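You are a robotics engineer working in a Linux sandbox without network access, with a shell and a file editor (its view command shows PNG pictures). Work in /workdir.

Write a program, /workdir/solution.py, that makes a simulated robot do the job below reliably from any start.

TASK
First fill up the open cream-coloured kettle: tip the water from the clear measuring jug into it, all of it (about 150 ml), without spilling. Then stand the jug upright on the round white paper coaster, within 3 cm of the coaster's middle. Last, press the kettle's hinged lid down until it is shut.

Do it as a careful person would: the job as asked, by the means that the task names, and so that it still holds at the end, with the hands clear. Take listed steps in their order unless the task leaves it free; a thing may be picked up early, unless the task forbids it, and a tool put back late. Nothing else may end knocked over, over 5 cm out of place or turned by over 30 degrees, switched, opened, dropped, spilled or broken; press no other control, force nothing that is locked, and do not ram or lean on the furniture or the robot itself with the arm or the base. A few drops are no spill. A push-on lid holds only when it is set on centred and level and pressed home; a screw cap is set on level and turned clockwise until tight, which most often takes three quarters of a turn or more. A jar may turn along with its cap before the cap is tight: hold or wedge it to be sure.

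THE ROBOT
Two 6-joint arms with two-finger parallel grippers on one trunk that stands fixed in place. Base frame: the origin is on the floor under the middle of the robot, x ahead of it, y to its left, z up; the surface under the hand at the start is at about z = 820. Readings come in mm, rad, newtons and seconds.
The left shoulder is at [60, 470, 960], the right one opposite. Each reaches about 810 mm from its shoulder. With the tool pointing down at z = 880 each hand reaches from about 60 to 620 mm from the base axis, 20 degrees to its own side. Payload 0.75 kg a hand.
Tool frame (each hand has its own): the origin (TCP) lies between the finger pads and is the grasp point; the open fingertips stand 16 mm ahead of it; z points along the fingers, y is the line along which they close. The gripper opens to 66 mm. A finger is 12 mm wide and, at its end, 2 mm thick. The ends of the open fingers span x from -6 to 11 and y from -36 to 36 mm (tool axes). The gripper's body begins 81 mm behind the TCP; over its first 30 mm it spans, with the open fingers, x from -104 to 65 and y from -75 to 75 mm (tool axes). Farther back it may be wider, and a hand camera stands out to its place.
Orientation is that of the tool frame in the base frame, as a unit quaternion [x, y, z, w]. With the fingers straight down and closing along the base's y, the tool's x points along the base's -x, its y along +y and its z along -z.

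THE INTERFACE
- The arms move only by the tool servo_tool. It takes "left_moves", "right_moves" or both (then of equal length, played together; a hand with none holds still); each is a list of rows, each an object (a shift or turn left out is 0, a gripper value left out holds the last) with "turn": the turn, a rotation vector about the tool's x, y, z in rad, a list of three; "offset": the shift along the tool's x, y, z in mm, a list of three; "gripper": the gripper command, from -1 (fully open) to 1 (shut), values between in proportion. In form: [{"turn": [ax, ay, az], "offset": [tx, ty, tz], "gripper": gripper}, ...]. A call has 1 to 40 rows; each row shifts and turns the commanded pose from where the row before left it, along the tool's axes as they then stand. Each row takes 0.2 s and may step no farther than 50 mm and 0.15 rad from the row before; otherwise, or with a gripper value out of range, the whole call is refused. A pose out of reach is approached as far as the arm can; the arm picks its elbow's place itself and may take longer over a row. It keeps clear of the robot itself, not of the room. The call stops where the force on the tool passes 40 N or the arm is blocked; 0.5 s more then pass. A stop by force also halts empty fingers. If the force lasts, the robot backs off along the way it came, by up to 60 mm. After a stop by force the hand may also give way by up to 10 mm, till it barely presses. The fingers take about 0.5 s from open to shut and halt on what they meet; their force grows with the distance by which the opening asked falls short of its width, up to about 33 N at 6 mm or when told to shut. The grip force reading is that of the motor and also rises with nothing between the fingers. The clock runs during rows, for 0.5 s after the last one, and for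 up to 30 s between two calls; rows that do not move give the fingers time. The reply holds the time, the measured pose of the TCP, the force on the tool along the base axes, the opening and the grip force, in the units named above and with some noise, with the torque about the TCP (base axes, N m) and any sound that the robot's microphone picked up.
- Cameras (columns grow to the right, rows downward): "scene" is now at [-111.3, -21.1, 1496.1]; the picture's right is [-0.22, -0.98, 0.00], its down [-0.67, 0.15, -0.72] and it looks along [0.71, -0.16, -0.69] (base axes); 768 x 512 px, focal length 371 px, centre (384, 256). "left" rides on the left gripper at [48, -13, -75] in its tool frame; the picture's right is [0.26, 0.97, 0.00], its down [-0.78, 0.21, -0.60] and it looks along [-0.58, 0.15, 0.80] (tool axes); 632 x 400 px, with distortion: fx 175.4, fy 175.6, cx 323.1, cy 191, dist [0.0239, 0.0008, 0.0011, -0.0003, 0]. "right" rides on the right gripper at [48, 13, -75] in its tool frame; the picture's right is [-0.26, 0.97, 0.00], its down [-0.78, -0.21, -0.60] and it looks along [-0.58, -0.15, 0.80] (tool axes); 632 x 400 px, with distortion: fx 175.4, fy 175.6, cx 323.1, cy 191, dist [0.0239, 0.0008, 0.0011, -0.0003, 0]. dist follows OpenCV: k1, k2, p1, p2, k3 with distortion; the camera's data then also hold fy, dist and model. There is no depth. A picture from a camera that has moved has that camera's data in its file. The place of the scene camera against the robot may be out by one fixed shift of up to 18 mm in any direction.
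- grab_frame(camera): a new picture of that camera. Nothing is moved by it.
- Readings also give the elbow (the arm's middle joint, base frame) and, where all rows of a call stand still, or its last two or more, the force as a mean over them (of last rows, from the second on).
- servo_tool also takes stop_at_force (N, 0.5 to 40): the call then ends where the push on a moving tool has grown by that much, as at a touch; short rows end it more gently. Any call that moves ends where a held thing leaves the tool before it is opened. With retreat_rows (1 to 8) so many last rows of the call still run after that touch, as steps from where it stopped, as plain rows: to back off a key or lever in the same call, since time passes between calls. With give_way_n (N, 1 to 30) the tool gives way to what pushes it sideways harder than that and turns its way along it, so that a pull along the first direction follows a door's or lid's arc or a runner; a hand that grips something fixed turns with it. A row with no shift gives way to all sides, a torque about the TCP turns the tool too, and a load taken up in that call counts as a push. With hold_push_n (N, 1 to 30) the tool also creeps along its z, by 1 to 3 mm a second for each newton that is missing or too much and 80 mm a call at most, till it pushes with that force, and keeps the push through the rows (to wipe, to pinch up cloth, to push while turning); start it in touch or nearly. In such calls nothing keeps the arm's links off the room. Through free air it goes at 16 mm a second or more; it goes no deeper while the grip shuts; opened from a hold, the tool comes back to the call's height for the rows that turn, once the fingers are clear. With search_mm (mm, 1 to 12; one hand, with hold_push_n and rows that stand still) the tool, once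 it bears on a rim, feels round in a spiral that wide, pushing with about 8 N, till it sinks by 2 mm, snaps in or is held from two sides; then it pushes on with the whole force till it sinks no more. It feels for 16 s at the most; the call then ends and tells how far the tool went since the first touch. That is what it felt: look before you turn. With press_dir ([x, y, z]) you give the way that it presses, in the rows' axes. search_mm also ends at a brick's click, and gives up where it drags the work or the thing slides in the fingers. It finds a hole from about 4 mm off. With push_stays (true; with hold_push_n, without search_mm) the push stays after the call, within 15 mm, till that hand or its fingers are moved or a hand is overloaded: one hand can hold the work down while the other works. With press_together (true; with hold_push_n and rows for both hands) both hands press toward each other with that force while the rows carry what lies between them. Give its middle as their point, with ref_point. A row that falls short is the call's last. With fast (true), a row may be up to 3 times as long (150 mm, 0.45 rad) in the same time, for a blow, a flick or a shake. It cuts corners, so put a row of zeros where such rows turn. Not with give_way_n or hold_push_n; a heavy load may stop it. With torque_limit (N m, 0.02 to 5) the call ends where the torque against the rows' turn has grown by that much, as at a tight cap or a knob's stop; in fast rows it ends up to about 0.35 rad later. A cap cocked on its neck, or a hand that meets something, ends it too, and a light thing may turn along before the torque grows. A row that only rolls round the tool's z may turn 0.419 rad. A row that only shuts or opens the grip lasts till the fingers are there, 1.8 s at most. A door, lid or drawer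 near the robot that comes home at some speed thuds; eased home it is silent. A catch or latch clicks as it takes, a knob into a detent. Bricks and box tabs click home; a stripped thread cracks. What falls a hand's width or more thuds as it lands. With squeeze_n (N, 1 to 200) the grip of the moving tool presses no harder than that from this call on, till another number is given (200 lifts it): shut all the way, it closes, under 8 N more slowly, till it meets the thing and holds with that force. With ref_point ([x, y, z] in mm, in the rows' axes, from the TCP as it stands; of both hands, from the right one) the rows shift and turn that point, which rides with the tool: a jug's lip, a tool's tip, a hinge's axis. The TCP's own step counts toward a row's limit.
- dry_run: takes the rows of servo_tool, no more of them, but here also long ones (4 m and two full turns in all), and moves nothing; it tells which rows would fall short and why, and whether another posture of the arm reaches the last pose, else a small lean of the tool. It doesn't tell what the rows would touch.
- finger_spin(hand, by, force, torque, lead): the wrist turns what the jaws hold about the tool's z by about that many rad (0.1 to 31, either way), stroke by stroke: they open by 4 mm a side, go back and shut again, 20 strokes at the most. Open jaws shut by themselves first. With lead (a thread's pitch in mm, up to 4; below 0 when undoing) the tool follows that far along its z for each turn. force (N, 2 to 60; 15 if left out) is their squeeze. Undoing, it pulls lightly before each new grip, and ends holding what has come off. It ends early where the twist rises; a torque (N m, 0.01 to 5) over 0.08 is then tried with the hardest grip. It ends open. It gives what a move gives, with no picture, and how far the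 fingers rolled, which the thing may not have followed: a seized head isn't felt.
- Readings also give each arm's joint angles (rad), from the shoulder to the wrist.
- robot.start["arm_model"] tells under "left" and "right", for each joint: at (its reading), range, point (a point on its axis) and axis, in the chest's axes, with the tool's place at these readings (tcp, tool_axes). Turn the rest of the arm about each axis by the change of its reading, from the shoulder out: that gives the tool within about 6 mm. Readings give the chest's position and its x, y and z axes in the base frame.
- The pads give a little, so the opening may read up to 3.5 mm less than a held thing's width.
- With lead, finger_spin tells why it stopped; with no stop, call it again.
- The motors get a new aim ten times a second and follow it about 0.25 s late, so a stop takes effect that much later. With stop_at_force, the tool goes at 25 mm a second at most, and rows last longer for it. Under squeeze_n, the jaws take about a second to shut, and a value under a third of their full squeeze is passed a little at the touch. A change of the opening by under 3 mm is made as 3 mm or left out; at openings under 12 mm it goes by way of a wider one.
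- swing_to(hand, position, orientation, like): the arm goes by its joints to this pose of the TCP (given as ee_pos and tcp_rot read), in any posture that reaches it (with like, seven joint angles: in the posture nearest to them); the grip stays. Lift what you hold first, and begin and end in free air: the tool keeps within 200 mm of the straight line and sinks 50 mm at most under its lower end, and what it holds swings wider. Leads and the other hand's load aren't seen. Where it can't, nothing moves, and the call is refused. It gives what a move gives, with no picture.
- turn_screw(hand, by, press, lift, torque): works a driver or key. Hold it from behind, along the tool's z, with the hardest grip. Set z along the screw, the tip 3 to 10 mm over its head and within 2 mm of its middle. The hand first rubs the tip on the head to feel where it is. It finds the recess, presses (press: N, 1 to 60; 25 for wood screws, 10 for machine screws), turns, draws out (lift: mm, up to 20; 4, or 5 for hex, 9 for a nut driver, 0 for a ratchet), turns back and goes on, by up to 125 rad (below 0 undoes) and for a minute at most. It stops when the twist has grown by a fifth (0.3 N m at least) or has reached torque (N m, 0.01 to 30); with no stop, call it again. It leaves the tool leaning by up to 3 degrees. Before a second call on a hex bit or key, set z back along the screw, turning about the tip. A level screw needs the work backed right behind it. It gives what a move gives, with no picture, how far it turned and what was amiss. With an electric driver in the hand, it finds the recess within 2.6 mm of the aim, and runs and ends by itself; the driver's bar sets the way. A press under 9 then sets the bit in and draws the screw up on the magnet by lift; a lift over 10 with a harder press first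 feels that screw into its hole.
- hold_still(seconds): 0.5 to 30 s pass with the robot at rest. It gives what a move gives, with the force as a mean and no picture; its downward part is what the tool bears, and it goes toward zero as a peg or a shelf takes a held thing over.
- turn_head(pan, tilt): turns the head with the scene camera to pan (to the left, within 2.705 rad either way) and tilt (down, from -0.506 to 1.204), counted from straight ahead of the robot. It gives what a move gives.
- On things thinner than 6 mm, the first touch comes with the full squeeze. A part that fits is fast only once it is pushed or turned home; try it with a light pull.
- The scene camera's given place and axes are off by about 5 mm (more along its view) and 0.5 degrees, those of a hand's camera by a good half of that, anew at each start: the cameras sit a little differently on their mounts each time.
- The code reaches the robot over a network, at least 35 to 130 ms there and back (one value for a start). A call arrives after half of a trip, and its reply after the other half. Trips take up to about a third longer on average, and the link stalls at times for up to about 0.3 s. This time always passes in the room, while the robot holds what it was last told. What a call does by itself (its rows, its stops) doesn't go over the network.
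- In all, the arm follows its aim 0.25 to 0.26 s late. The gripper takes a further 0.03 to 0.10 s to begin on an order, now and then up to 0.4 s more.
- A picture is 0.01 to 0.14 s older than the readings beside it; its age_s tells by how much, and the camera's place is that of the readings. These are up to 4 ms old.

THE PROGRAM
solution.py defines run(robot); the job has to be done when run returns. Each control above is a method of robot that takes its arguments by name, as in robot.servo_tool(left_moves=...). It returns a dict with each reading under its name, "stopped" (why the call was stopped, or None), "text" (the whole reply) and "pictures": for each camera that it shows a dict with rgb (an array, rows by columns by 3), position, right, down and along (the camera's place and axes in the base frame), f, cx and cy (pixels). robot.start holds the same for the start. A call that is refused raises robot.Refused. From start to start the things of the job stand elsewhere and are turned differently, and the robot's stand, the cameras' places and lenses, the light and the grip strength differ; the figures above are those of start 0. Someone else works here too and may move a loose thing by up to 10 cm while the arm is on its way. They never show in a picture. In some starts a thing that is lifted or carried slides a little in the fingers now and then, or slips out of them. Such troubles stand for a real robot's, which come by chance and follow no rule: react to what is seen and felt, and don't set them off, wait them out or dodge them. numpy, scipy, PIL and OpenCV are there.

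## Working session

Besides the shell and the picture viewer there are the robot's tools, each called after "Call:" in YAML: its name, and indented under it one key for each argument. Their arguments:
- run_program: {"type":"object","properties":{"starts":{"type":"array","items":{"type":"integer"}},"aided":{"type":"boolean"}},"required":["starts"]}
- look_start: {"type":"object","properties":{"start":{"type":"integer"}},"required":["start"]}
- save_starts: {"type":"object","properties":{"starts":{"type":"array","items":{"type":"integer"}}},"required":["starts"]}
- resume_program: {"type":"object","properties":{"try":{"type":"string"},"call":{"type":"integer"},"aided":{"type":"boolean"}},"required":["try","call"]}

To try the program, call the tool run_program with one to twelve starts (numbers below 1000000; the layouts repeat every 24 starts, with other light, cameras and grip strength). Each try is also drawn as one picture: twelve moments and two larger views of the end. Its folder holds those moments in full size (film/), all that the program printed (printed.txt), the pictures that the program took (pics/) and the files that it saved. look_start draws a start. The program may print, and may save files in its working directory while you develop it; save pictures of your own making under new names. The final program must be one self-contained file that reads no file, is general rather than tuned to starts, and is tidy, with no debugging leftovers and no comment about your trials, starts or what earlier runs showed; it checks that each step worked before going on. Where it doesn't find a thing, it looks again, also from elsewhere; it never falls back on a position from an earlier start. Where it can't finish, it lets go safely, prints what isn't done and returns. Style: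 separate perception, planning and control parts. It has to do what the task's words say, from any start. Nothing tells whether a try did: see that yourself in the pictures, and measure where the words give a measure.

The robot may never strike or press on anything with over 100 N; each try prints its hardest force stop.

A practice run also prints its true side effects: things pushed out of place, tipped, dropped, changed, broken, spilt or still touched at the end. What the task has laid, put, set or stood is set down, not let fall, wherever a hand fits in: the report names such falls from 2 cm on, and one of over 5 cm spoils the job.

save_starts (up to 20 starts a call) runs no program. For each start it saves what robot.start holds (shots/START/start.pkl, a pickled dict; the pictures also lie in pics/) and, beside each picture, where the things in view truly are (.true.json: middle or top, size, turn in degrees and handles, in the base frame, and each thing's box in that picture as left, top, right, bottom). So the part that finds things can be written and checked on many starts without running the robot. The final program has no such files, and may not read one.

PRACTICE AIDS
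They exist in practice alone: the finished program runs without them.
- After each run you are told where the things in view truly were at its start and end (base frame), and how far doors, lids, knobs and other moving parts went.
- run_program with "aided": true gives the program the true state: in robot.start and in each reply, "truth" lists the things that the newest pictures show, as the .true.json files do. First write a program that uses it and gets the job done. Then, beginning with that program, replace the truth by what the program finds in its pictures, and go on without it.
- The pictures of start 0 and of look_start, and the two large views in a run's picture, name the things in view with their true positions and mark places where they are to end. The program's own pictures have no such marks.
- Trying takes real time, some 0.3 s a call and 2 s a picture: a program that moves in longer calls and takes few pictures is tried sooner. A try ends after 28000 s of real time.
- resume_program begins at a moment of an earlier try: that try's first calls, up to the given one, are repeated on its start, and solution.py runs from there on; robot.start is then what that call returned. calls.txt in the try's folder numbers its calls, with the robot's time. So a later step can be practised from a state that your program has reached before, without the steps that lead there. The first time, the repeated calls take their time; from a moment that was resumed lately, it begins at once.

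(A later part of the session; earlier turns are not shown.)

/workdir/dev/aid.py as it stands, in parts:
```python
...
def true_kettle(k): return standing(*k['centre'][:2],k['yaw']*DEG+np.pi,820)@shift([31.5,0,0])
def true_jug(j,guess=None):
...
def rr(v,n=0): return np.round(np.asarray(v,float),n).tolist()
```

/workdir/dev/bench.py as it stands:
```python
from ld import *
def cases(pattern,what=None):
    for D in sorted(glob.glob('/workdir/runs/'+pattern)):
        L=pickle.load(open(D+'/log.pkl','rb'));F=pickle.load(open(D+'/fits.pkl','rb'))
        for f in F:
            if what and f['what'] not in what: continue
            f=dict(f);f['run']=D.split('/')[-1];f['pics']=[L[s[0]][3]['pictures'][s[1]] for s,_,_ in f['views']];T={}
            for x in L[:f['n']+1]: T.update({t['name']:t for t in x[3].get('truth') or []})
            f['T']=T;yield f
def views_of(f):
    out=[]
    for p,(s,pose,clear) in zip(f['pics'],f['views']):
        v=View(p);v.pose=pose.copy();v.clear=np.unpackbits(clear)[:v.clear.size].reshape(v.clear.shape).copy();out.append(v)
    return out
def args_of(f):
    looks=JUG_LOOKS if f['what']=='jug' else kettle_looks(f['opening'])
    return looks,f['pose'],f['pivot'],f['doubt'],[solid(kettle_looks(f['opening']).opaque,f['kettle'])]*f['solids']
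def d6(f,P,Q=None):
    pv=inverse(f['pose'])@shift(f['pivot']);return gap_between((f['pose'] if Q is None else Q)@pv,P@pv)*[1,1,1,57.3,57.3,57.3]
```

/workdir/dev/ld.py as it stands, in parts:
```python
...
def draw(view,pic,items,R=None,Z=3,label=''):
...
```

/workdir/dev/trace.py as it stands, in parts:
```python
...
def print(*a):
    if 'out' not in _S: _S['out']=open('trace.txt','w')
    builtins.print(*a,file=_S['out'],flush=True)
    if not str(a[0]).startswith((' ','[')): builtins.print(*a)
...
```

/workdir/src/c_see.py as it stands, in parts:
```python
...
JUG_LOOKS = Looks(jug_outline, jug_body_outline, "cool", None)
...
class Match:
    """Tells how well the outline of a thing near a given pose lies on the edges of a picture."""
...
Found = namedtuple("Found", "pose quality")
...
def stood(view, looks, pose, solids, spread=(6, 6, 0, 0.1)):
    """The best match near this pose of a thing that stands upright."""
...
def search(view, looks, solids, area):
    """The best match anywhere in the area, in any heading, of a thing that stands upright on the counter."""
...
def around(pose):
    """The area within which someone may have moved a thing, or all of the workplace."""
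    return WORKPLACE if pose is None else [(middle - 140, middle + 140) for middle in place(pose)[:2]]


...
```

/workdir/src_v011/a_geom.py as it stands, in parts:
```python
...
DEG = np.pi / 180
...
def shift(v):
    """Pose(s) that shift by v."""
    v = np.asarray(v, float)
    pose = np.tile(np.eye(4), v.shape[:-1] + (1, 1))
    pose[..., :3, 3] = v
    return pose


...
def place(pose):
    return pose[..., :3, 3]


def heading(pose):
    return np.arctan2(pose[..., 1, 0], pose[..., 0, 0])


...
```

```bash
cd /workdir && cat runs/012_start6/trace.txt | cut -c1-200 | head -230
```

```text
[0 t0.0] fill_kettle 
    1 world K [349.0, -52.0, 133.0] J [427.0, 203.0, 92.0] C [602.0, 330.0, 0.0] CHANGED TRUE [352.0, -56.0, 133.0] [423.0, 192.0, 90.0] None
[1 t0.0] reach_for_jug 
[1 t0.0] travel ('left', [325.0, 106.0, 966.0], [0.91, 0.03, -0.42])
      2 follow left err [2.6, 1.3, 3.7, -0.2, -0.5, 0.7] lag [-3.0, -1.0, -2.0] F [-1.0, -3.0, 5.0] w 30.1
    3 world K [349.0, -52.0, 133.0] J [427.0, 203.0, 92.0] C [604.0, 331.0, 0.0]  TRUE [352.0, -56.0, 133.0] [423.0, 192.0, 90.0] [594.0, 316.0]
      4 locate jug x1 q0.55 [-7.3, -29.4, 12.9, 3.5, -3.6, -4.3]
[4 t6.9] travel ('left', [314.0, 87.0, 943.0], [0.98, 0.04, -0.21])
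      5 follow left err [2.5, 0.4, 2.5, -0.1, -0.2, 0.1] lag [-3.0, -0.0, -1.0] F [0.0, -1.0, 5.0] w 30.1
    6 world K [346.0, -71.0, 133.0] J [425.0, 184.0, 92.0] C [601.0, 312.0, 0.0]  TRUE [352.0, -56.0, 133.0] [423.0, 192.0, 90.0] [594.0, 316.0]
      7 locate jug x1 q0.48 [-7.6, -5.9, 0.6, 0.9, -1.1, 0.3]
[7 t10.3] take left g[1]
[7 t10.3] steer_in 
      8 follow left err [-2.5, 2.0, -1.5, 0.4, 0.1, -0.0] lag [-0.0, -2.0, 1.0] F [-4.0, 12.0, 5.0] w 30.1
      9 locate jug x1 q0.51 [0.3, 0.1, -0.2, 0.3, 0.3, -0.1]
      10 follow left err [-0.4, -0.4, 0.6, -0.1, -0.5, 0.2] lag [0.0, -2.0, 0.0] F [-6.0, 12.0, 4.0] w 30.1
      11 locate jug x1 q0.56 [0.1, 0.2, 2.1, 0.8, 0.2, -0.1]
      12 follow left err [1.3, -0.9, 0.1, -0.1, 0.2, -0.1] lag [-1.0, -1.0, 0.0] F [-7.0, 10.0, 5.0] w 30.1
      13 locate jug x1 q0.48 [-2.1, 1.7, 1.5, 0.6, 0.0, -0.7]
      14 play left z 915.2 lag [-1.0, -1.0, 1.0] F [-4.0, 9.0, 4.0] w 4.9
      15 play left z 915.2 lag [-2.0, -1.0, 1.0] F [-4.0, 8.0, 4.0] w 29.9
      16 play left z 915.9 lag [-3.0, -1.0, 19.0] F [6.0, -10.0, -9.0] w 29.9
      16 follow left err [1.9, -0.7, -0.4, 0.1, 0.2, 0.1] lag [-3.0, -1.0, 19.0] F [6.0, -10.0, -9.0] w 29.9
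      17 play left z 916.7 lag [-3.0, -1.0, 19.0] F [7.0, -9.0, -2.0] w 6.3
      18 locate jug x1 q0.44 [2.9, -0.1, -1.3, -0.2, 1.3, 0.3]
        grip [-95.7, -5.9, 97.9] w 6.3
        TRUE jug-belief [-3.0, 10.4, 1.8, 0.4, -1.3, 1.6] z 0.5 tilt 0.0
      19 follow left err [-2.1, 3.1, -7.3, -0.4, 0.5, 0.5] lag [-2.0, -3.0, 26.0] F [1.0, -0.0, -12.0] w 6.1
      20 locate jug x1 q0.46 [0.4, -0.1, -1.0, -0.5, -0.9, 0.2]
        grip [-95.6, -5.5, 98.9] w 6.1
        TRUE jug-belief [-2.8, 8.2, 0.5, -0.2, -0.9, 0.9] z 29.2 tilt 1.0
    21 world K [346.0, -71.0, 133.0] J None C [601.0, 312.0, 0.0]  TRUE [352.0, -56.0, 133.0] [420.0, 194.0, 94.0] [594.0, 316.0]
[21 t26.7] pour (-150.0, [20.0, 5.0, 252.0], 26.0)
[21 t26.7] carry 
      22 follow left err [-1.6, -1.6, -2.3, 0.8, -0.4, 0.5] lag [1.0, 3.0, 5.0] F [-1.0, -2.0, 3.0] w 6.1
      23 locate jug x1 q0.59 [0.1, 2.4, 3.5, -0.8, -0.2, -1.5]
        grip [-93.7, -8.0, 96.2] w 6.1
        TRUE lip [3.0, -23.0, 369.0] believed [4.0, -54.0, 356.0] tip 40.0 34.0
    24 world K [346.0, -72.0, 134.0] J None C [601.0, 312.0, 0.0]  TRUE [352.0, -56.0, 133.0] [266.0, -24.0, 0.0] [594.0, 316.0]
[24 t34.8] post_observer 
[24 t34.8] travel ('right', [195.0, -213.0, 1045.0], [0.7, 0.48, -0.53])
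      25 follow right err [1.4, -1.4, 3.3, 0.1, -0.5, -0.2] lag [-1.0, -0.0, 2.0] F [-3.0, 10.0, 2.0] w 66.1
    26 world K [346.0, -72.0, 134.0] J None C [600.0, 312.0, 0.0]  TRUE [352.0, -56.0, 133.0] [267.0, -24.0, 1.0] [594.0, 316.0]
      27 locate kettle x1 q0.65 [1.8, 26.1, 1.2, 0.8, -1.4, 3.5]
      27 locate jug x2 q0.36 [-19.5, -17.1, 28.3, 2.9, 4.3, -0.7]
        TRUE jug-belief [3.8, 17.0, -5.7, 1.8, -0.0, 0.1] z 302.2 tilt 40.0
      28 follow left err [2.9, 2.0, -0.7, 0.2, -0.5, -0.0] lag [-2.0, -0.0, 6.0] F [-2.0, 2.0, 1.0] w 6.1
      29 locate jug x1 q0.52 [0.1, 1.2, -1.1, -0.6, 0.4, 1.1]
        grip [-94.3, -9.2, 97.1] w 6.1
        TRUE jug-belief [11.5, 23.1, -0.7, 5.8, -0.9, -2.7] z 214.3 tilt 46.0
    30 world K [347.0, -72.0, 134.0] J None C [598.0, 311.0, 0.0]  TRUE [352.0, -56.0, 133.0] [246.0, -12.0, -13.0] [594.0, 316.0]
      31 locate kettle x1 q0.67 [-0.8, 1.5, 0.6, -0.0, 0.2, -0.1]
      31 locate jug x2 q0.50 [4.3, -0.2, 1.2, 2.0, 0.2, -1.7]
        TRUE jug-belief [7.0, 20.3, -2.6, 3.9, -1.2, -1.2] z 214.3 tilt 46.0
      32 follow left err [-2.4, -1.9, -3.7, 0.2, 0.2, -0.6] lag [1.0, 2.0, 10.0] F [-12.0, 12.0, -8.0] w 6.1
      33 locate jug x1 q0.43 [-1.1, -0.4, -0.3, -1.2, -0.1, -0.8]
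        grip [-94.0, -8.4, 98.0] w 6.1
        TRUE jug-belief [9.0, 25.1, 0.7, 5.0, -1.7, -2.0] z 233.9 tilt 57.0
    34 world K [347.0, -72.0, 134.0] J None C [599.0, 311.0, 0.0]  TRUE [352.0, -56.0, 133.0] [241.0, -18.0, -14.0] [594.0, 316.0]
      35 locate kettle x1 q0.67 [-0.3, 0.3, 0.0, -0.1, -0.1, -0.0]
      35 locate jug x2 q0.56 [1.6, 2.9, 2.4, 1.7, -0.0, -0.2]
        TRUE jug-belief [5.8, 15.7, -2.4, 1.4, -1.1, 1.0] z 233.7 tilt 57.0
      36 follow left err [0.6, -1.1, -2.5, 0.3, -0.1, 0.1] lag [0.0, 2.0, 10.0] F [-12.0, 13.0, -9.0] w 6.1
      37 locate jug x1 q0.52 [-0.8, -0.7, -1.0, -0.3, 0.0, 1.1]
        grip [-94.8, -7.5, 98.9] w 6.1
        TRUE jug-belief [6.4, 18.8, -0.6, 1.1, -1.2, -0.4] z 262.1 tilt 67.0
    38 world K [347.0, -72.0, 134.0] J None C [600.0, 312.0, 0.0]  TRUE [352.0, -56.0, 133.0] [251.0, -19.0, -13.0] [594.0, 316.0]
      39 locate kettle x1 q0.67 [-0.2, 0.2, 0.1, 0.0, -0.0, -0.1]
      39 locate jug x2 q0.54 [0.9, 1.5, 2.7, 0.1, -0.4, -1.5]
        TRUE jug-belief [4.2, 13.7, -1.7, 0.4, -0.5, 2.5] z 263.3 tilt 67.0
      40 follow left err [0.3, -0.3, -1.9, -0.1, -0.1, -0.1] lag [0.0, 2.0, 11.0] F [-14.0, 12.0, -9.0] w 6.1
      41 locate jug x1 q0.49 [0.7, 1.7, 0.6, -0.7, -0.4, 1.0]
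        grip [-94.1, -9.3, 98.6] w 6.1
        TRUE jug-belief [3.6, 16.8, 0.3, 1.4, 0.0, 0.0] z 292.3 tilt 78.0
    42 world K [347.0, -72.0, 134.0] J None C [600.0, 312.0, 0.0]  TRUE [352.0, -56.0, 133.0] [261.0, -22.0, -13.0] [594.0, 316.0]
      43 locate kettle x1 q0.66 [0.1, 0.1, -0.1, -0.0, 0.0, -0.0]
      43 locate jug x2 q0.54 [-1.7, 0.7, 0.5, 0.4, -0.0, -1.6]
        TRUE jug-belief [5.2, 15.1, -1.0, 0.9, -0.5, 0.8] z 291.7 tilt 77.0
      44 follow left err [-1.0, -1.3, 2.4, -0.1, 0.0, 0.2] lag [1.0, 3.0, 8.0] F [-15.0, 15.0, -9.0] w 6.1
      45 locate jug x1 q0.55 [1.1, 1.9, 0.5, -0.7, -0.5, 1.9]
        grip [-93.6, -11.4, 98.0] w 6.1
        TRUE jug-belief [5.0, 19.9, 1.9, 1.3, 0.3, -1.9] z 329.5 tilt 90.0
    46 world K [347.0, -72.0, 134.0] J None C [600.0, 312.0, 0.0]  TRUE [352.0, -56.0, 133.0] [271.0, -14.0, 58.0] [594.0, 316.0]
      47 locate kettle x1 q0.65 [0.1, 0.1, -0.2, -0.0, -0.1, 0.0]
      47 locate jug x2 q0.50 [-1.3, 0.9, 1.1, 0.4, 0.0, -2.7]
        TRUE jug-belief [7.0, 20.4, 0.6, 0.6, 0.4, -3.2] z 329.5 tilt 90.0
      48 follow left err [1.2, -0.4, -0.5, 0.1, 0.1, -0.0] lag [0.0, 3.0, 8.0] F [-19.0, 18.0, -11.0] w 6.1
    50 world K [345.0, -71.0, 134.0] J None C [600.0, 311.0, 0.0]  TRUE [352.0, -56.0, 133.0] [277.0, -26.0, 166.0] [594.0, 316.0]
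      51 locate kettle x1 q0.64 [0.6, -0.2, -0.6, -0.0, -0.1, -0.2]
      51 locate jug x2 q0.51 [-2.5, 2.1, 3.1, -1.1, 0.3, -2.5]
        TRUE jug-belief [10.1, 16.7, -1.6, -0.4, 0.1, -1.0] z 358.0 tilt 103.0
      52 follow left err [2.6, 1.7, 1.8, -0.2, 0.6, -0.0] lag [-5.0, 6.0, 19.0] F [11.0, -14.0, 0.0] w 6.1
[52 t79.9] travel ('right', [300.0, -471.0, 1159.0], [-0.01, -0.0, -1.0])
      53 follow right err [-2.8, -0.3, 0.4, -0.1, -0.7, -0.1] lag [2.0, 0.0, 0.0] F [-9.0, 1.0, -11.0] w 66.1
Done: fill the kettle
[53 t84.5] stand_jug_on_coaster 
    54 world K [347.0, -72.0, 134.0] J None C [600.0, 313.0, 0.0]  TRUE [352.0, -56.0, 133.0] [244.0, -8.0, -5.0] [594.0, 316.0]
[54 t84.5] put [600.0, 313.0, 20.0]
[54 t84.5] carry 
      55 follow left err [-2.8, -1.2, 0.7, 0.1, 0.6, -0.4] lag [3.0, 1.0, 2.0] F [-13.0, 0.0, 1.0] w 6.1
      56 locate jug x1 q0.42 [-0.0, -1.6, -0.1, 1.0, 0.0, 0.4]
        grip [-93.0, -9.9, 98.1] w 6.1
        TRUE jug-belief [-6.1, 23.0, -7.8, -1.4, 8.2, 8.6] z 47.7 tilt 9.0
    57 world K [346.0, -71.0, 133.0] J None C [600.0, 313.0, 0.0]  TRUE [352.0, -56.0, 133.0] [601.0, 337.0, 29.0] [594.0, 316.0]
      57 locate jug x1 q0.40 [-1.7, 11.7, 3.8, 0.1, -0.2, -0.1]
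        TRUE jug-belief [-4.6, 11.1, -11.6, -1.5, 8.4, 8.7] z 47.7 tilt 9.0
      58 follow left err [4.0, 2.5, 2.5, 0.3, -0.7, 0.8] lag [-1.0, -1.0, -1.0] F [-3.0, 1.0, 4.0] w 6.1
[58 t93.5] touch_down 
      59 follow left err [1.6, -1.8, 6.7, 0.2, -2.4, -0.8] lag [-3.0, 0.0, -8.0] F [-1.0, 0.0, 9.0] w 6.1
      60 play left z 926.7 lag [-3.0, 1.0, -11.0] F [-3.0, -0.0, 10.0] w 6.5
[60 t96.4] withdraw 
      61 play left z 919.3 lag [-2.0, 1.0, -3.0] F [-2.0, -1.0, 5.0] w 30.4
      62 follow left err [0.1, 0.2, 1.6, 0.1, -0.8, 0.2] lag [-2.0, 1.0, 11.0] F [13.0, -1.0, -8.0] w 30.4
[62 t100.3] travel ('left', [300.0, 471.0, 1158.0], [-0.01, 0.0, -1.0])
      63 follow left err [1.5, -0.6, 2.1, -0.1, -0.8, -0.2] lag [-5.0, 1.0, 2.0] F [11.0, -1.0, 8.0] w 66.1
[63 t105.6] stand_jug_on_coaster 
    64 world K [346.0, -71.0, 133.0] J [636.0, 331.0, 0.0] C [600.0, 313.0, 0.0] CHANGED TRUE [352.0, -56.0, 133.0] [619.0, 334.0, 26.0] [597.0, 318.0]
[64 t105.6] look_for_coaster 
[64 t105.6] reach_for_jug 
[64 t105.6] travel ('left', [543.0, 420.0, 990.0], [0.01, -0.77, -0.64])
      65 follow left err [-0.3, -1.1, 2.7, 0.2, -0.3, -0.1] lag [0.0, 1.0, -0.0] F [-18.0, -5.0, -2.0] w 30.1
    66 world K [346.0, -71.0, 133.0] J [636.0, 332.0, 1.0] C [600.0, 313.0, 0.0]  TRUE [352.0, -56.0, 133.0] [619.0, 334.0, 26.0] [597.0, 318.0]
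      67 locate jug x1 q0.25 [-19.0, -5.2, -13.1, -0.9, 0.1, -0.9]
[67 t110.8] take left g[3]
[67 t110.8] steer_in 
      68 follow left err [2.0, 2.1, 4.1, 0.0, -0.5, 0.3] lag [-2.0, -1.0, 12.0] F [17.0, 5.0, -2.0] w 30.1
      69 locate jug x1 q0.24 [-3.0, -3.5, 0.3, 0.5, -0.4, -0.7]
Trouble: the left hand's camera does not show what it should
[69 t114.2] clear_hands 
[69 t114.2] withdraw 
      70 play left z 961.6 lag [-1.0, -1.0, 12.0] F [17.0, 3.0, -3.0] w 30.1
      71 follow left err [-2.3, -2.4, -3.2, -0.7, 0.0, -0.4] lag [-1.0, 1.0, 17.0] F [1.0, -1.0, -9.0] w 30.1
[71 t118.2] travel ('left', [300.0, 471.0, 1158.0], [-0.01, 0.0, -1.0])
      72 follow left err [1.3, 0.1, 2.7, -0.1, -1.0, 0.0] lag [-5.0, -0.0, 2.0] F [11.0, 2.0, 8.0] w 66.1
[72 t122.6] stand_jug_on_coaster 
    73 world K [346.0, -71.0, 133.0] J [636.0, 331.0, 1.0] C [600.0, 313.0, 0.0]  TRUE [352.0, -56.0, 133.0] [619.0, 334.0, 26.0] [597.0, 318.0]
[73 t122.6] look_for_coaster 
[73 t122.6] reach_for_jug 
[73 t122.6] travel ('left', [541.0, 418.0, 990.0], [0.02, -0.77, -0.64])
      74 follow left err [-0.3, -0.7, 1.1, 0.5, -0.1, 0.2] lag [0.0, 1.0, 1.0] F [-18.0, -6.0, -2.0] w 30.1
    75 world K [346.0, -71.0, 133.0] J [635.0, 331.0, 1.0] C [600.0, 313.0, 0.0]  TRUE [352.0, -56.0, 133.0] [619.0, 334.0, 26.0] [597.0, 318.0]
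      76 locate jug x1 q0.29 [-20.7, -8.0, -17.2, 0.2, -1.8, -1.5]
[76 t127.8] take left g[3]
[76 t127.8] steer_in 
      77 follow left err [2.5, 2.6, 5.4, -0.4, -0.6, -0.0] lag [-2.0, -2.0, 13.0] F [18.0, 4.0, -2.0] w 30.1
      78 locate jug x1 q0.30 [-2.9, -2.6, 4.0, 0.6, -0.8, -0.5]
      79 follow left err [-0.2, 0.0, -0.9, 0.0, -0.1, -0.1] lag [-2.0, -2.0, -0.0] F [6.0, 1.0, 3.0] w 30.1
      80 locate jug x1 q0.31 [-1.8, 1.7, 1.1, 0.5, -1.0, 0.4]
      81 follow left err [0.3, 0.5, 4.1, -0.1, -0.2, -0.1] lag [-2.0, -2.0, -4.0] F [0.0, 1.0, 4.0] w 29.9
      82 locate jug x1 q0.24 [1.0, -3.5, -0.4, -0.0, -0.2, -0.0]
      83 play left z 911.8 lag [-3.0, -4.0, -7.0] F [-8.0, 4.0, 7.0] w 29.9
      83 follow left err [0.8, 1.1, 2.7, -0.2, -0.5, -0.0] lag [-3.0, -4.0, -7.0] F [-8.0, 4.0, 7.0] w 29.9
      84 locate jug x1 q0.25 [3.5, -1.0, 0.2, -0.2, 0.0, -0.0]
      85 play left z 911.2 lag [-5.0, -3.0, -6.0] F [2.0, 4.0, 8.0] w 0.0
      86 play left z 910.7 lag [-4.0, -2.0, -6.0] F [-1.0, 2.0, 5.0] w 30.1
      87 play left z 913.1 lag [0.0, 0.0, 16.0] F [9.0, -1.0, -8.0] w 30.1
      87 follow left err [-2.1, -2.8, -1.3, 0.2, 0.6, -0.3] lag [0.0, 0.0, 16.0] F [9.0, -1.0, -8.0] w 30.1
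      88 play left z 913.8 lag [1.0, 1.0, 15.0] F [7.0, -0.0, -7.0] w 0.0
      89 play left z 914.3 lag [1.0, 0.0, 15.0] F [8.0, -2.0, -6.0] w 30.1
      90 play left z 917.5 lag [0.0, 1.0, 14.0] F [15.0, -1.0, -5.0] w 30.1
      90 follow left err [0.2, -1.1, 0.5, -0.0, -0.2, -0.0] lag [0.0, 1.0, 14.0] F [15.0, -1.0, -5.0] w 30.1
      91 play left z 917.7 lag [1.0, 0.0, 14.0] F [18.0, -0.0, -4.0] w 0.0
Trouble: the fingers have missed their hold on the jug
[91 t148.4] clear_hands 
[91 t148.4] withdraw 
      92 play left z 917.5 lag [1.0, -0.0, 14.0] F [6.0, 0.0, -6.0] w 30.1
      93 follow left err [-1.3, -1.1, -2.0, -0.3, 0.1, 0.2] lag [1.0, 1.0, 17.0] F [2.0, -1.0, -8.0] w 30.1
[93 t152.4] travel ('left', [300.0, 471.0, 1158.0], [-0.01, 0.0, -1.0])
      94 follow left err [-0.1, -0.5, -2.6, -0.2, -0.1, -0.5] lag [-4.0, 0.0, 7.0] F [3.0, -1.0, -8.0] w 66.1
[94 t156.8] stand_jug_on_coaster 
    95 world K [346.0, -71.0, 133.0] J [638.0, 324.0, 1.0] C [600.0, 313.0, 0.0]  TRUE [352.0, -56.0, 133.0] [623.0, 327.0, 35.0] [597.0, 318.0]
[95 t156.8] look_for_coaster 
[95 t156.8] reach_for_jug 
[95 t156.8] travel ('left', [544.0, 413.0, 990.0], [0.01, -0.77, -0.64])
      96 follow left err [-0.6, 0.6, 3.1, 0.2, -0.4, 0.2] lag [0.0, -1.0, -1.0] F [-11.0, -3.0, 1.0] w 30.1
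    97 world K [346.0, -71.0, 133.0] J [638.0, 324.0, 0.0] C [600.0, 313.0, 0.0]  TRUE [352.0, -56.0, 133.0] [623.0, 327.0, 35.0] [597.0, 318.0]
      98 locate jug x1 q0.21 [-13.8, -7.2, -8.9, 0.4, 1.9, -2.1]
Trouble: the left hand's camera does not show what it should
[98 t162.1] clear_hands 
[98 t162.1] withdraw 
[98 t162.1] travel ('left', [300.0, 471.0, 1158.0], [-0.01, 0.0, -1.0])
      99 follow left err [1.2, 0.9, 1.9, -0.0, -0.9, 0.0] lag [-5.0, -1.0, 2.0] F [12.0, 2.0, 8.0] w 66.1
[99 t167.5] stand_jug_on_coaster 
    100 world K [346.0, -71.0, 133.0] J [638.0, 324.0, 0.0] C [600.0, 313.0, 0.0]  TRUE [352.0, -56.0, 133.0] [623.0, 327.0, 35.0] [597.0, 318.0]
[100 t167.5] look_for_coaster 
[100 t167.5] reach_for_jug 
[100 t167.5] travel ('left', [545.0, 413.0, 990.0], [0.0, -0.77, -0.64])
      101 follow left err [-1.1, 0.3, 1.6, 0.2, 0.0, 0.3] lag [1.0, -0.0, 1.0] F [-17.0, -5.0, -2.0] w 30.1
    102 world K [345.0, -71.0, 133.0] J [639.0, 324.0, 0.0] C [600.0, 313.0, 0.0]  TRUE [352.0, -56.0, 133.0] [623.0, 327.0, 35.0] [597.0, 318.0]
      103 locate jug x1 q0.19 [-12.6, -8.1, -9.5, 0.1, 1.6, -1.1]
Trouble: the left hand's camera does not show what it should
[103 t172.8] clear_hands 
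[103 t172.8] withdraw 
[103 t172.8] travel ('left', [300.0, 471.0, 1158.0], [-0.01, 0.0, -1.0])
      104 follow left err [0.8, 1.5, 1.8, -0.3, -0.8, 0.0] lag [-4.0, -2.0, 3.0] F [12.0, 0.0, 8.0] w 66.1
[104 t178.1] stand_jug_on_coaster 
    105 world K [346.0, -71.0, 133.0] J [639.0, 324.0, 0.0] C [600.0, 313.0, 0.0]  TRUE [352.0, -56.0, 133.0] [623.0, 327.0, 35.0] [597.0, 318.0]
[105 t178.1] look_for_coaster 
[105 t178.1] reach_for_jug 
[105 t178.1] travel ('left', [546.0, 413.0, 990.0], [0.0, -0.77, -0.64])
      106 follow left err [-1.6, -0.5, 1.9, 0.5, -0.1, 0.0] lag [1.0, 0.0, 0.0] F [-19.0, -5.0, -3.0] w 30.1
    107 world K [346.0, -71.0, 133.0] J [638.0, 324.0, -0.0] C [600.0, 313.0, 0.0]  TRUE [352.0, -56.0, 133.0] [623.0, 327.0, 35.0] [597.0, 318.0]
      108 locate jug x1 q0.20 [-15.1, -3.8, -9.2, -0.3, 1.4, -2.6]
Trouble: the left hand's camera does not show what it should
[108 t183.4] clear_hands 
[108 t183.4] withdraw 
[108 t183.4] travel ('left', [300.0, 471.0, 1158.0], [-0.01, 0.0, -1.0])
      109 follow left err [1.2, 1.5, 1.8, -0.2, -1.1, 0.1] lag [-5.0, -2.0, 3.0] F [12.0, 2.0, 8.0] w 66.1
[109 t188.9] stand_jug_on_coaster 
    110 world K [346.0, -71.0, 133.0] J [639.0, 324.0, -0.0] C [600.0, 313.0, 0.0]  TRUE [352.0, -56.0, 133.0] [623.0, 327.0, 35.0] [597.0, 318.0]
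[110 t188.9] look_for_coaster 
[110 t188.9] reach_for_jug 
[110 t188.9] travel ('left', [546.0, 414.0, 990.0], [-0.0, -0.77, -0.64])
      111 follow left err [-1.0, 0.1, 2.2, 0.6, 0.0, 0.0] lag [1.0, -0.0, 0.0] F [-18.0, -4.0, -2.0] w 30.1
    112 world K [346.0, -71.0, 133.0] J [638.0, 324.0, -0.0] C [600.0, 313.0, 0.0]  TRUE [352.0, -56.0, 133.0] [623.0, 327.0, 35.0] [597.0, 318.0]
      113 locate jug x1 q0.21 [-18.1, -4.6, -10.6, -0.6, 0.7, -1.6]
Trouble: the left hand's camera does not show what it should
[113 t194.1] clear_hands 
[113 t194.1] withdraw 
[113 t194.1] travel ('left', [300.0, 471.0, 1158.0], [-0.01, 0.0, -1.0])
      114 follow left err [0.4, -0.3, 2.1, 0.1, -0.9, -0.3] lag [-4.0, 0.0, 2.0] F [11.0, 0.0, 6.0] w 66.1
[114 t199.6] stand_jug_on_coaster 
    115 world K [346.0, -71.0, 133.0] J [638.0, 324.0, -0.0] C [600.0, 313.0, 0.0]  TRUE [352.0, -56.0, 133.0] [623.0, 327.0, 35.0] [597.0, 318.0]
[115 t199.6] look_for_coaster 
[115 t199.6] reach_for_jug 
[115 t199.6] travel ('left', [546.0, 414.0, 990.0], [-0.0, -0.77, -0.64])
      116 follow left err [-0.4, -0.2, 2.3, 0.5, -0.0, -0.1] lag [0.0, 0.0, 0.0] F [-18.0, -5.0, -3.0] w 30.1
    117 world K [346.0, -71.0, 133.0] J [638.0, 323.0, -0.0] C [600.0, 313.0, 0.0]  TRUE [352.0, -56.0, 133.0] [623.0, 327.0, 35.0] [597.0, 318.0]
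      118 locate jug x1 q0.20 [-16.5, -5.9, -8.7, 0.2, 1.2, -1.9]
Trouble: the left hand's camera does not show what it should
```

View /workdir/runs/012_start6/film.png

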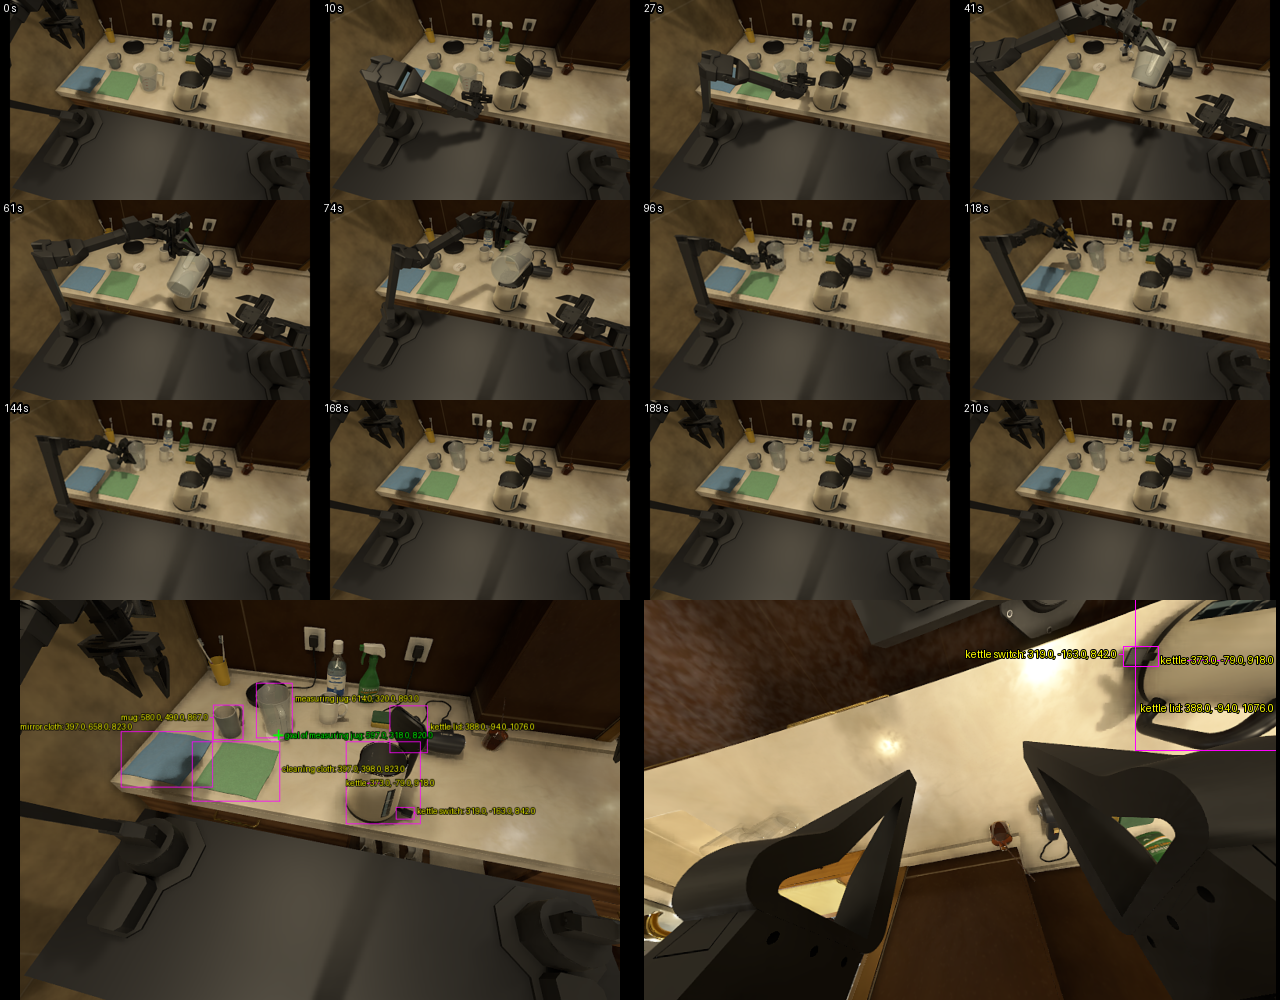

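```bash
cd /workdir/dev && cat > s1.py <<'E'
from bench import *
ims=[]
for f in cases('012_start6'):
    if f['n'] in (57,64,95) and f['what']=='world':
        v=views_of(f)[0];J=true_jug(f['T']['measuring jug'],f['held']);off=place(f['state']['kettle'])-place(true_kettle(f['T']['kettle']))
        t=stood(v,JUG_LOOKS,shift(off)@J,(),(6,6,0,.03)) if f['held'] is None else Found(shift(off)@J,0)
        s=search(v,JUG_LOOKS,(),around(J))
        print(f['n'],rr(place(t.pose)),heading(t.pose)/DEG,t.quality,rr(place(s.pose)),heading(s.pose)/DEG,s.quality)
        ims+=[draw(v,f['pics'][0],[(Match(v,JUG_LOOKS,t.pose),t.pose)],50,4,'true')]
        m=Match(v,JUG_LOOKS,t.pose);m.points=m.points[[0,-1]]*0+[0,0,70];ims+=[draw(v,f['pics'][0],[(m,t.pose)],50,4,'')]
        ims+=[draw(v,f['pics'][0],[(Match(v,JUG_LOOKS,s.pose),s.pose)],50,4,'search')]
cv2.imwrite('m1.png',np.vstack([np.hstack(ims[i:i+3]) for i in range(0,len(ims),3)]))
E
python3 s1.py; head -30 e5.py e6.py e7.py | cut -c1-220
```

```text
57 [585.0, 319.0, 868.0] 28.770801023818706 0 [714.0, 364.0, 820.0] 44.56577153655098 0.39817329416409963
64 [632.0, 329.0, 820.0] 25.719312971651195 0.4011281055807447 [636.0, 331.0, 820.0] 0.2634441169190351 0.38756398016519844
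95 [634.0, 321.0, 820.0] 35.63947735909391 0.40767492494339697 [641.0, 322.0, 820.0] 45.694164646639116 0.42087004907012043
==> e5.py <==
def spots_of(J,K):
    p=place(J)[:2];g=np.array([(x,y) for x in(0,-50,-100,50,100,150) for y in (0,-60,-120,30)])+p
    return g[g[:,0]>=min(p[0],place(K)[0])]
def looking_pose(hand, space, target, avoid_az=None):
    az,dip,dist=[x.ravel() for x in np.meshgrid(np.arange(-180,180,10)*DEG,np.array([15,30,45])*DEG,[240,290,340])]
    P=shift(target)@pointing(az,dip)@shift(vec(-48,0,-dist))
    room=np.minimum(space.room(P),1.5)
    sc=room*2-abs(np.cos(az-avoid_az))*2-abs(np.cos(az-np.arctan2(target[1],target[0]+110)))-abs(dist-290)/200-dip
    return P[sc.argmax()]
def run(robot):
    robot=Spy(robot); rig=Rig(robot)
    def shot(tag,*cams):
        robot.tag=tag
        for c in cams: rig.picture(c)
    def rep(tag,h,goal):
        print(tag,h,'t',rig.state['clock'],'err',rr(gap_between(goal,rig.tool(h))*[1,1,1,57,57,57],1),'lag',rr(rig.lag(h)*[1,1,1,57,57,57],1),'F',rr(rig.force(h)),'w',rig.width(h),rig.squeeze(h))
    def dev(h,held):
        Jr=rig.tool(h)@inverse(held); Jt=true_jug(robot.truth('measuring jug'),Jr)
        print('      true-read at tcp',rr(gap_between(Jr@held,Jt@held)*[1,1,1,57,57,57],1),'lip',rr(apply(Jt,JUG_LIP[None])[0]-apply(Jr,JUG_LIP[None])[0]),'tilt',rr(lean(Jt)/DEG)); return Jr,Jt
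    def take(h,g,K):
        J=true_jug(robot.truth('measuring jug')); G=J@g.pose; pre=G@shift([0,0,-APPROACH-10])
        path,room=Space(h,K,J).free_path(rig.tool(h),pre); print('free room',room)
        rig.follow(h,path,speed=200,spin=0.65,opening=36 if g.on_handle else 50); rep('pre',h,pre); shot('pre',h,'scene')
        J2=true_jug(robot.truth('measuring jug')); print('   moved',rr(place(J2)-place(J)),rr((heading(J2)-heading(J))/DEG))
        mid=G@shift([0,0,-35]); rig.follow(h,mid,speed=60,keep_lag=1); rep('mid',h,mid); rig.settle(h,mid); rep('mid',h,mid); shot('mid',h)
        rig.follow(h,G,speed=50,keep_lag=1); rep('at',h,G); shot('at',h)
        rig.set_fingers(h,0); rep('shut',h,G); shot('shut',h,'scene')
        held=g.pose; dev(h,held)
        up=shift(LIFT*UP)@G; rig.follow(h,shift(15*UP)@up,speed=50); rep('lift',h,up); shot('lift',h,'scene'); dev(h,held)
        return held

==> e6.py <==

ROWS=[{"offset": [2.6080264096286783, -3.605244586462163, -4.521012981959444], "turn": [-0.022073324944242325, -0.010862623185660088, 0.011728061236541245]}, {"offset": [6.0409856359701735, -8.74199375140256, -11.1049433
def run(robot):
    robot=Spy(robot); rig=Rig(robot)
    robot.tag='s'; rig.picture('right'); rig.picture('scene')
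    try:
        for i in range(0,14,2):
            d=robot.servo_tool(right_moves=ROWS[i:i+2]); robot.tag='r%d'%i; rig.picture('right'); rig.picture('scene')
            j=robot.truth('measuring jug')
            print(i,d['clock'],d['right_grip_width'],d['right_finger_force'],d['right_ee_pos'],j['centre'],j['tilt'],j['handles'])
            if d['stopped']: break
    finally: robot.save()

==> e7.py <==
def run(robot):
    robot=Spy(robot); rig=Rig(robot)
    try:
        K=true_kettle(robot.truth('kettle')); h='left'
        p=robot.start['pictures']['scene']; c=np.array(p['position']); a=np.array(p['along'])
        at=c+a*330
        z=np.array(p['right']); 
        for tag,x in (('top',a),('side',np.cross(z,a))):
            G=shift(at); G[:3,:3]=np.c_[x,np.cross(z,x),z]
            print(tag,joint_room(h,G))
            path,room=Space(h,K).free_path(rig.tool(h),G); print(room)
            rig.follow(h,path,speed=200,spin=0.65,opening=36); robot.tag=tag; rig.picture('scene'); rig.picture(h)
    finally: robot.save()
```

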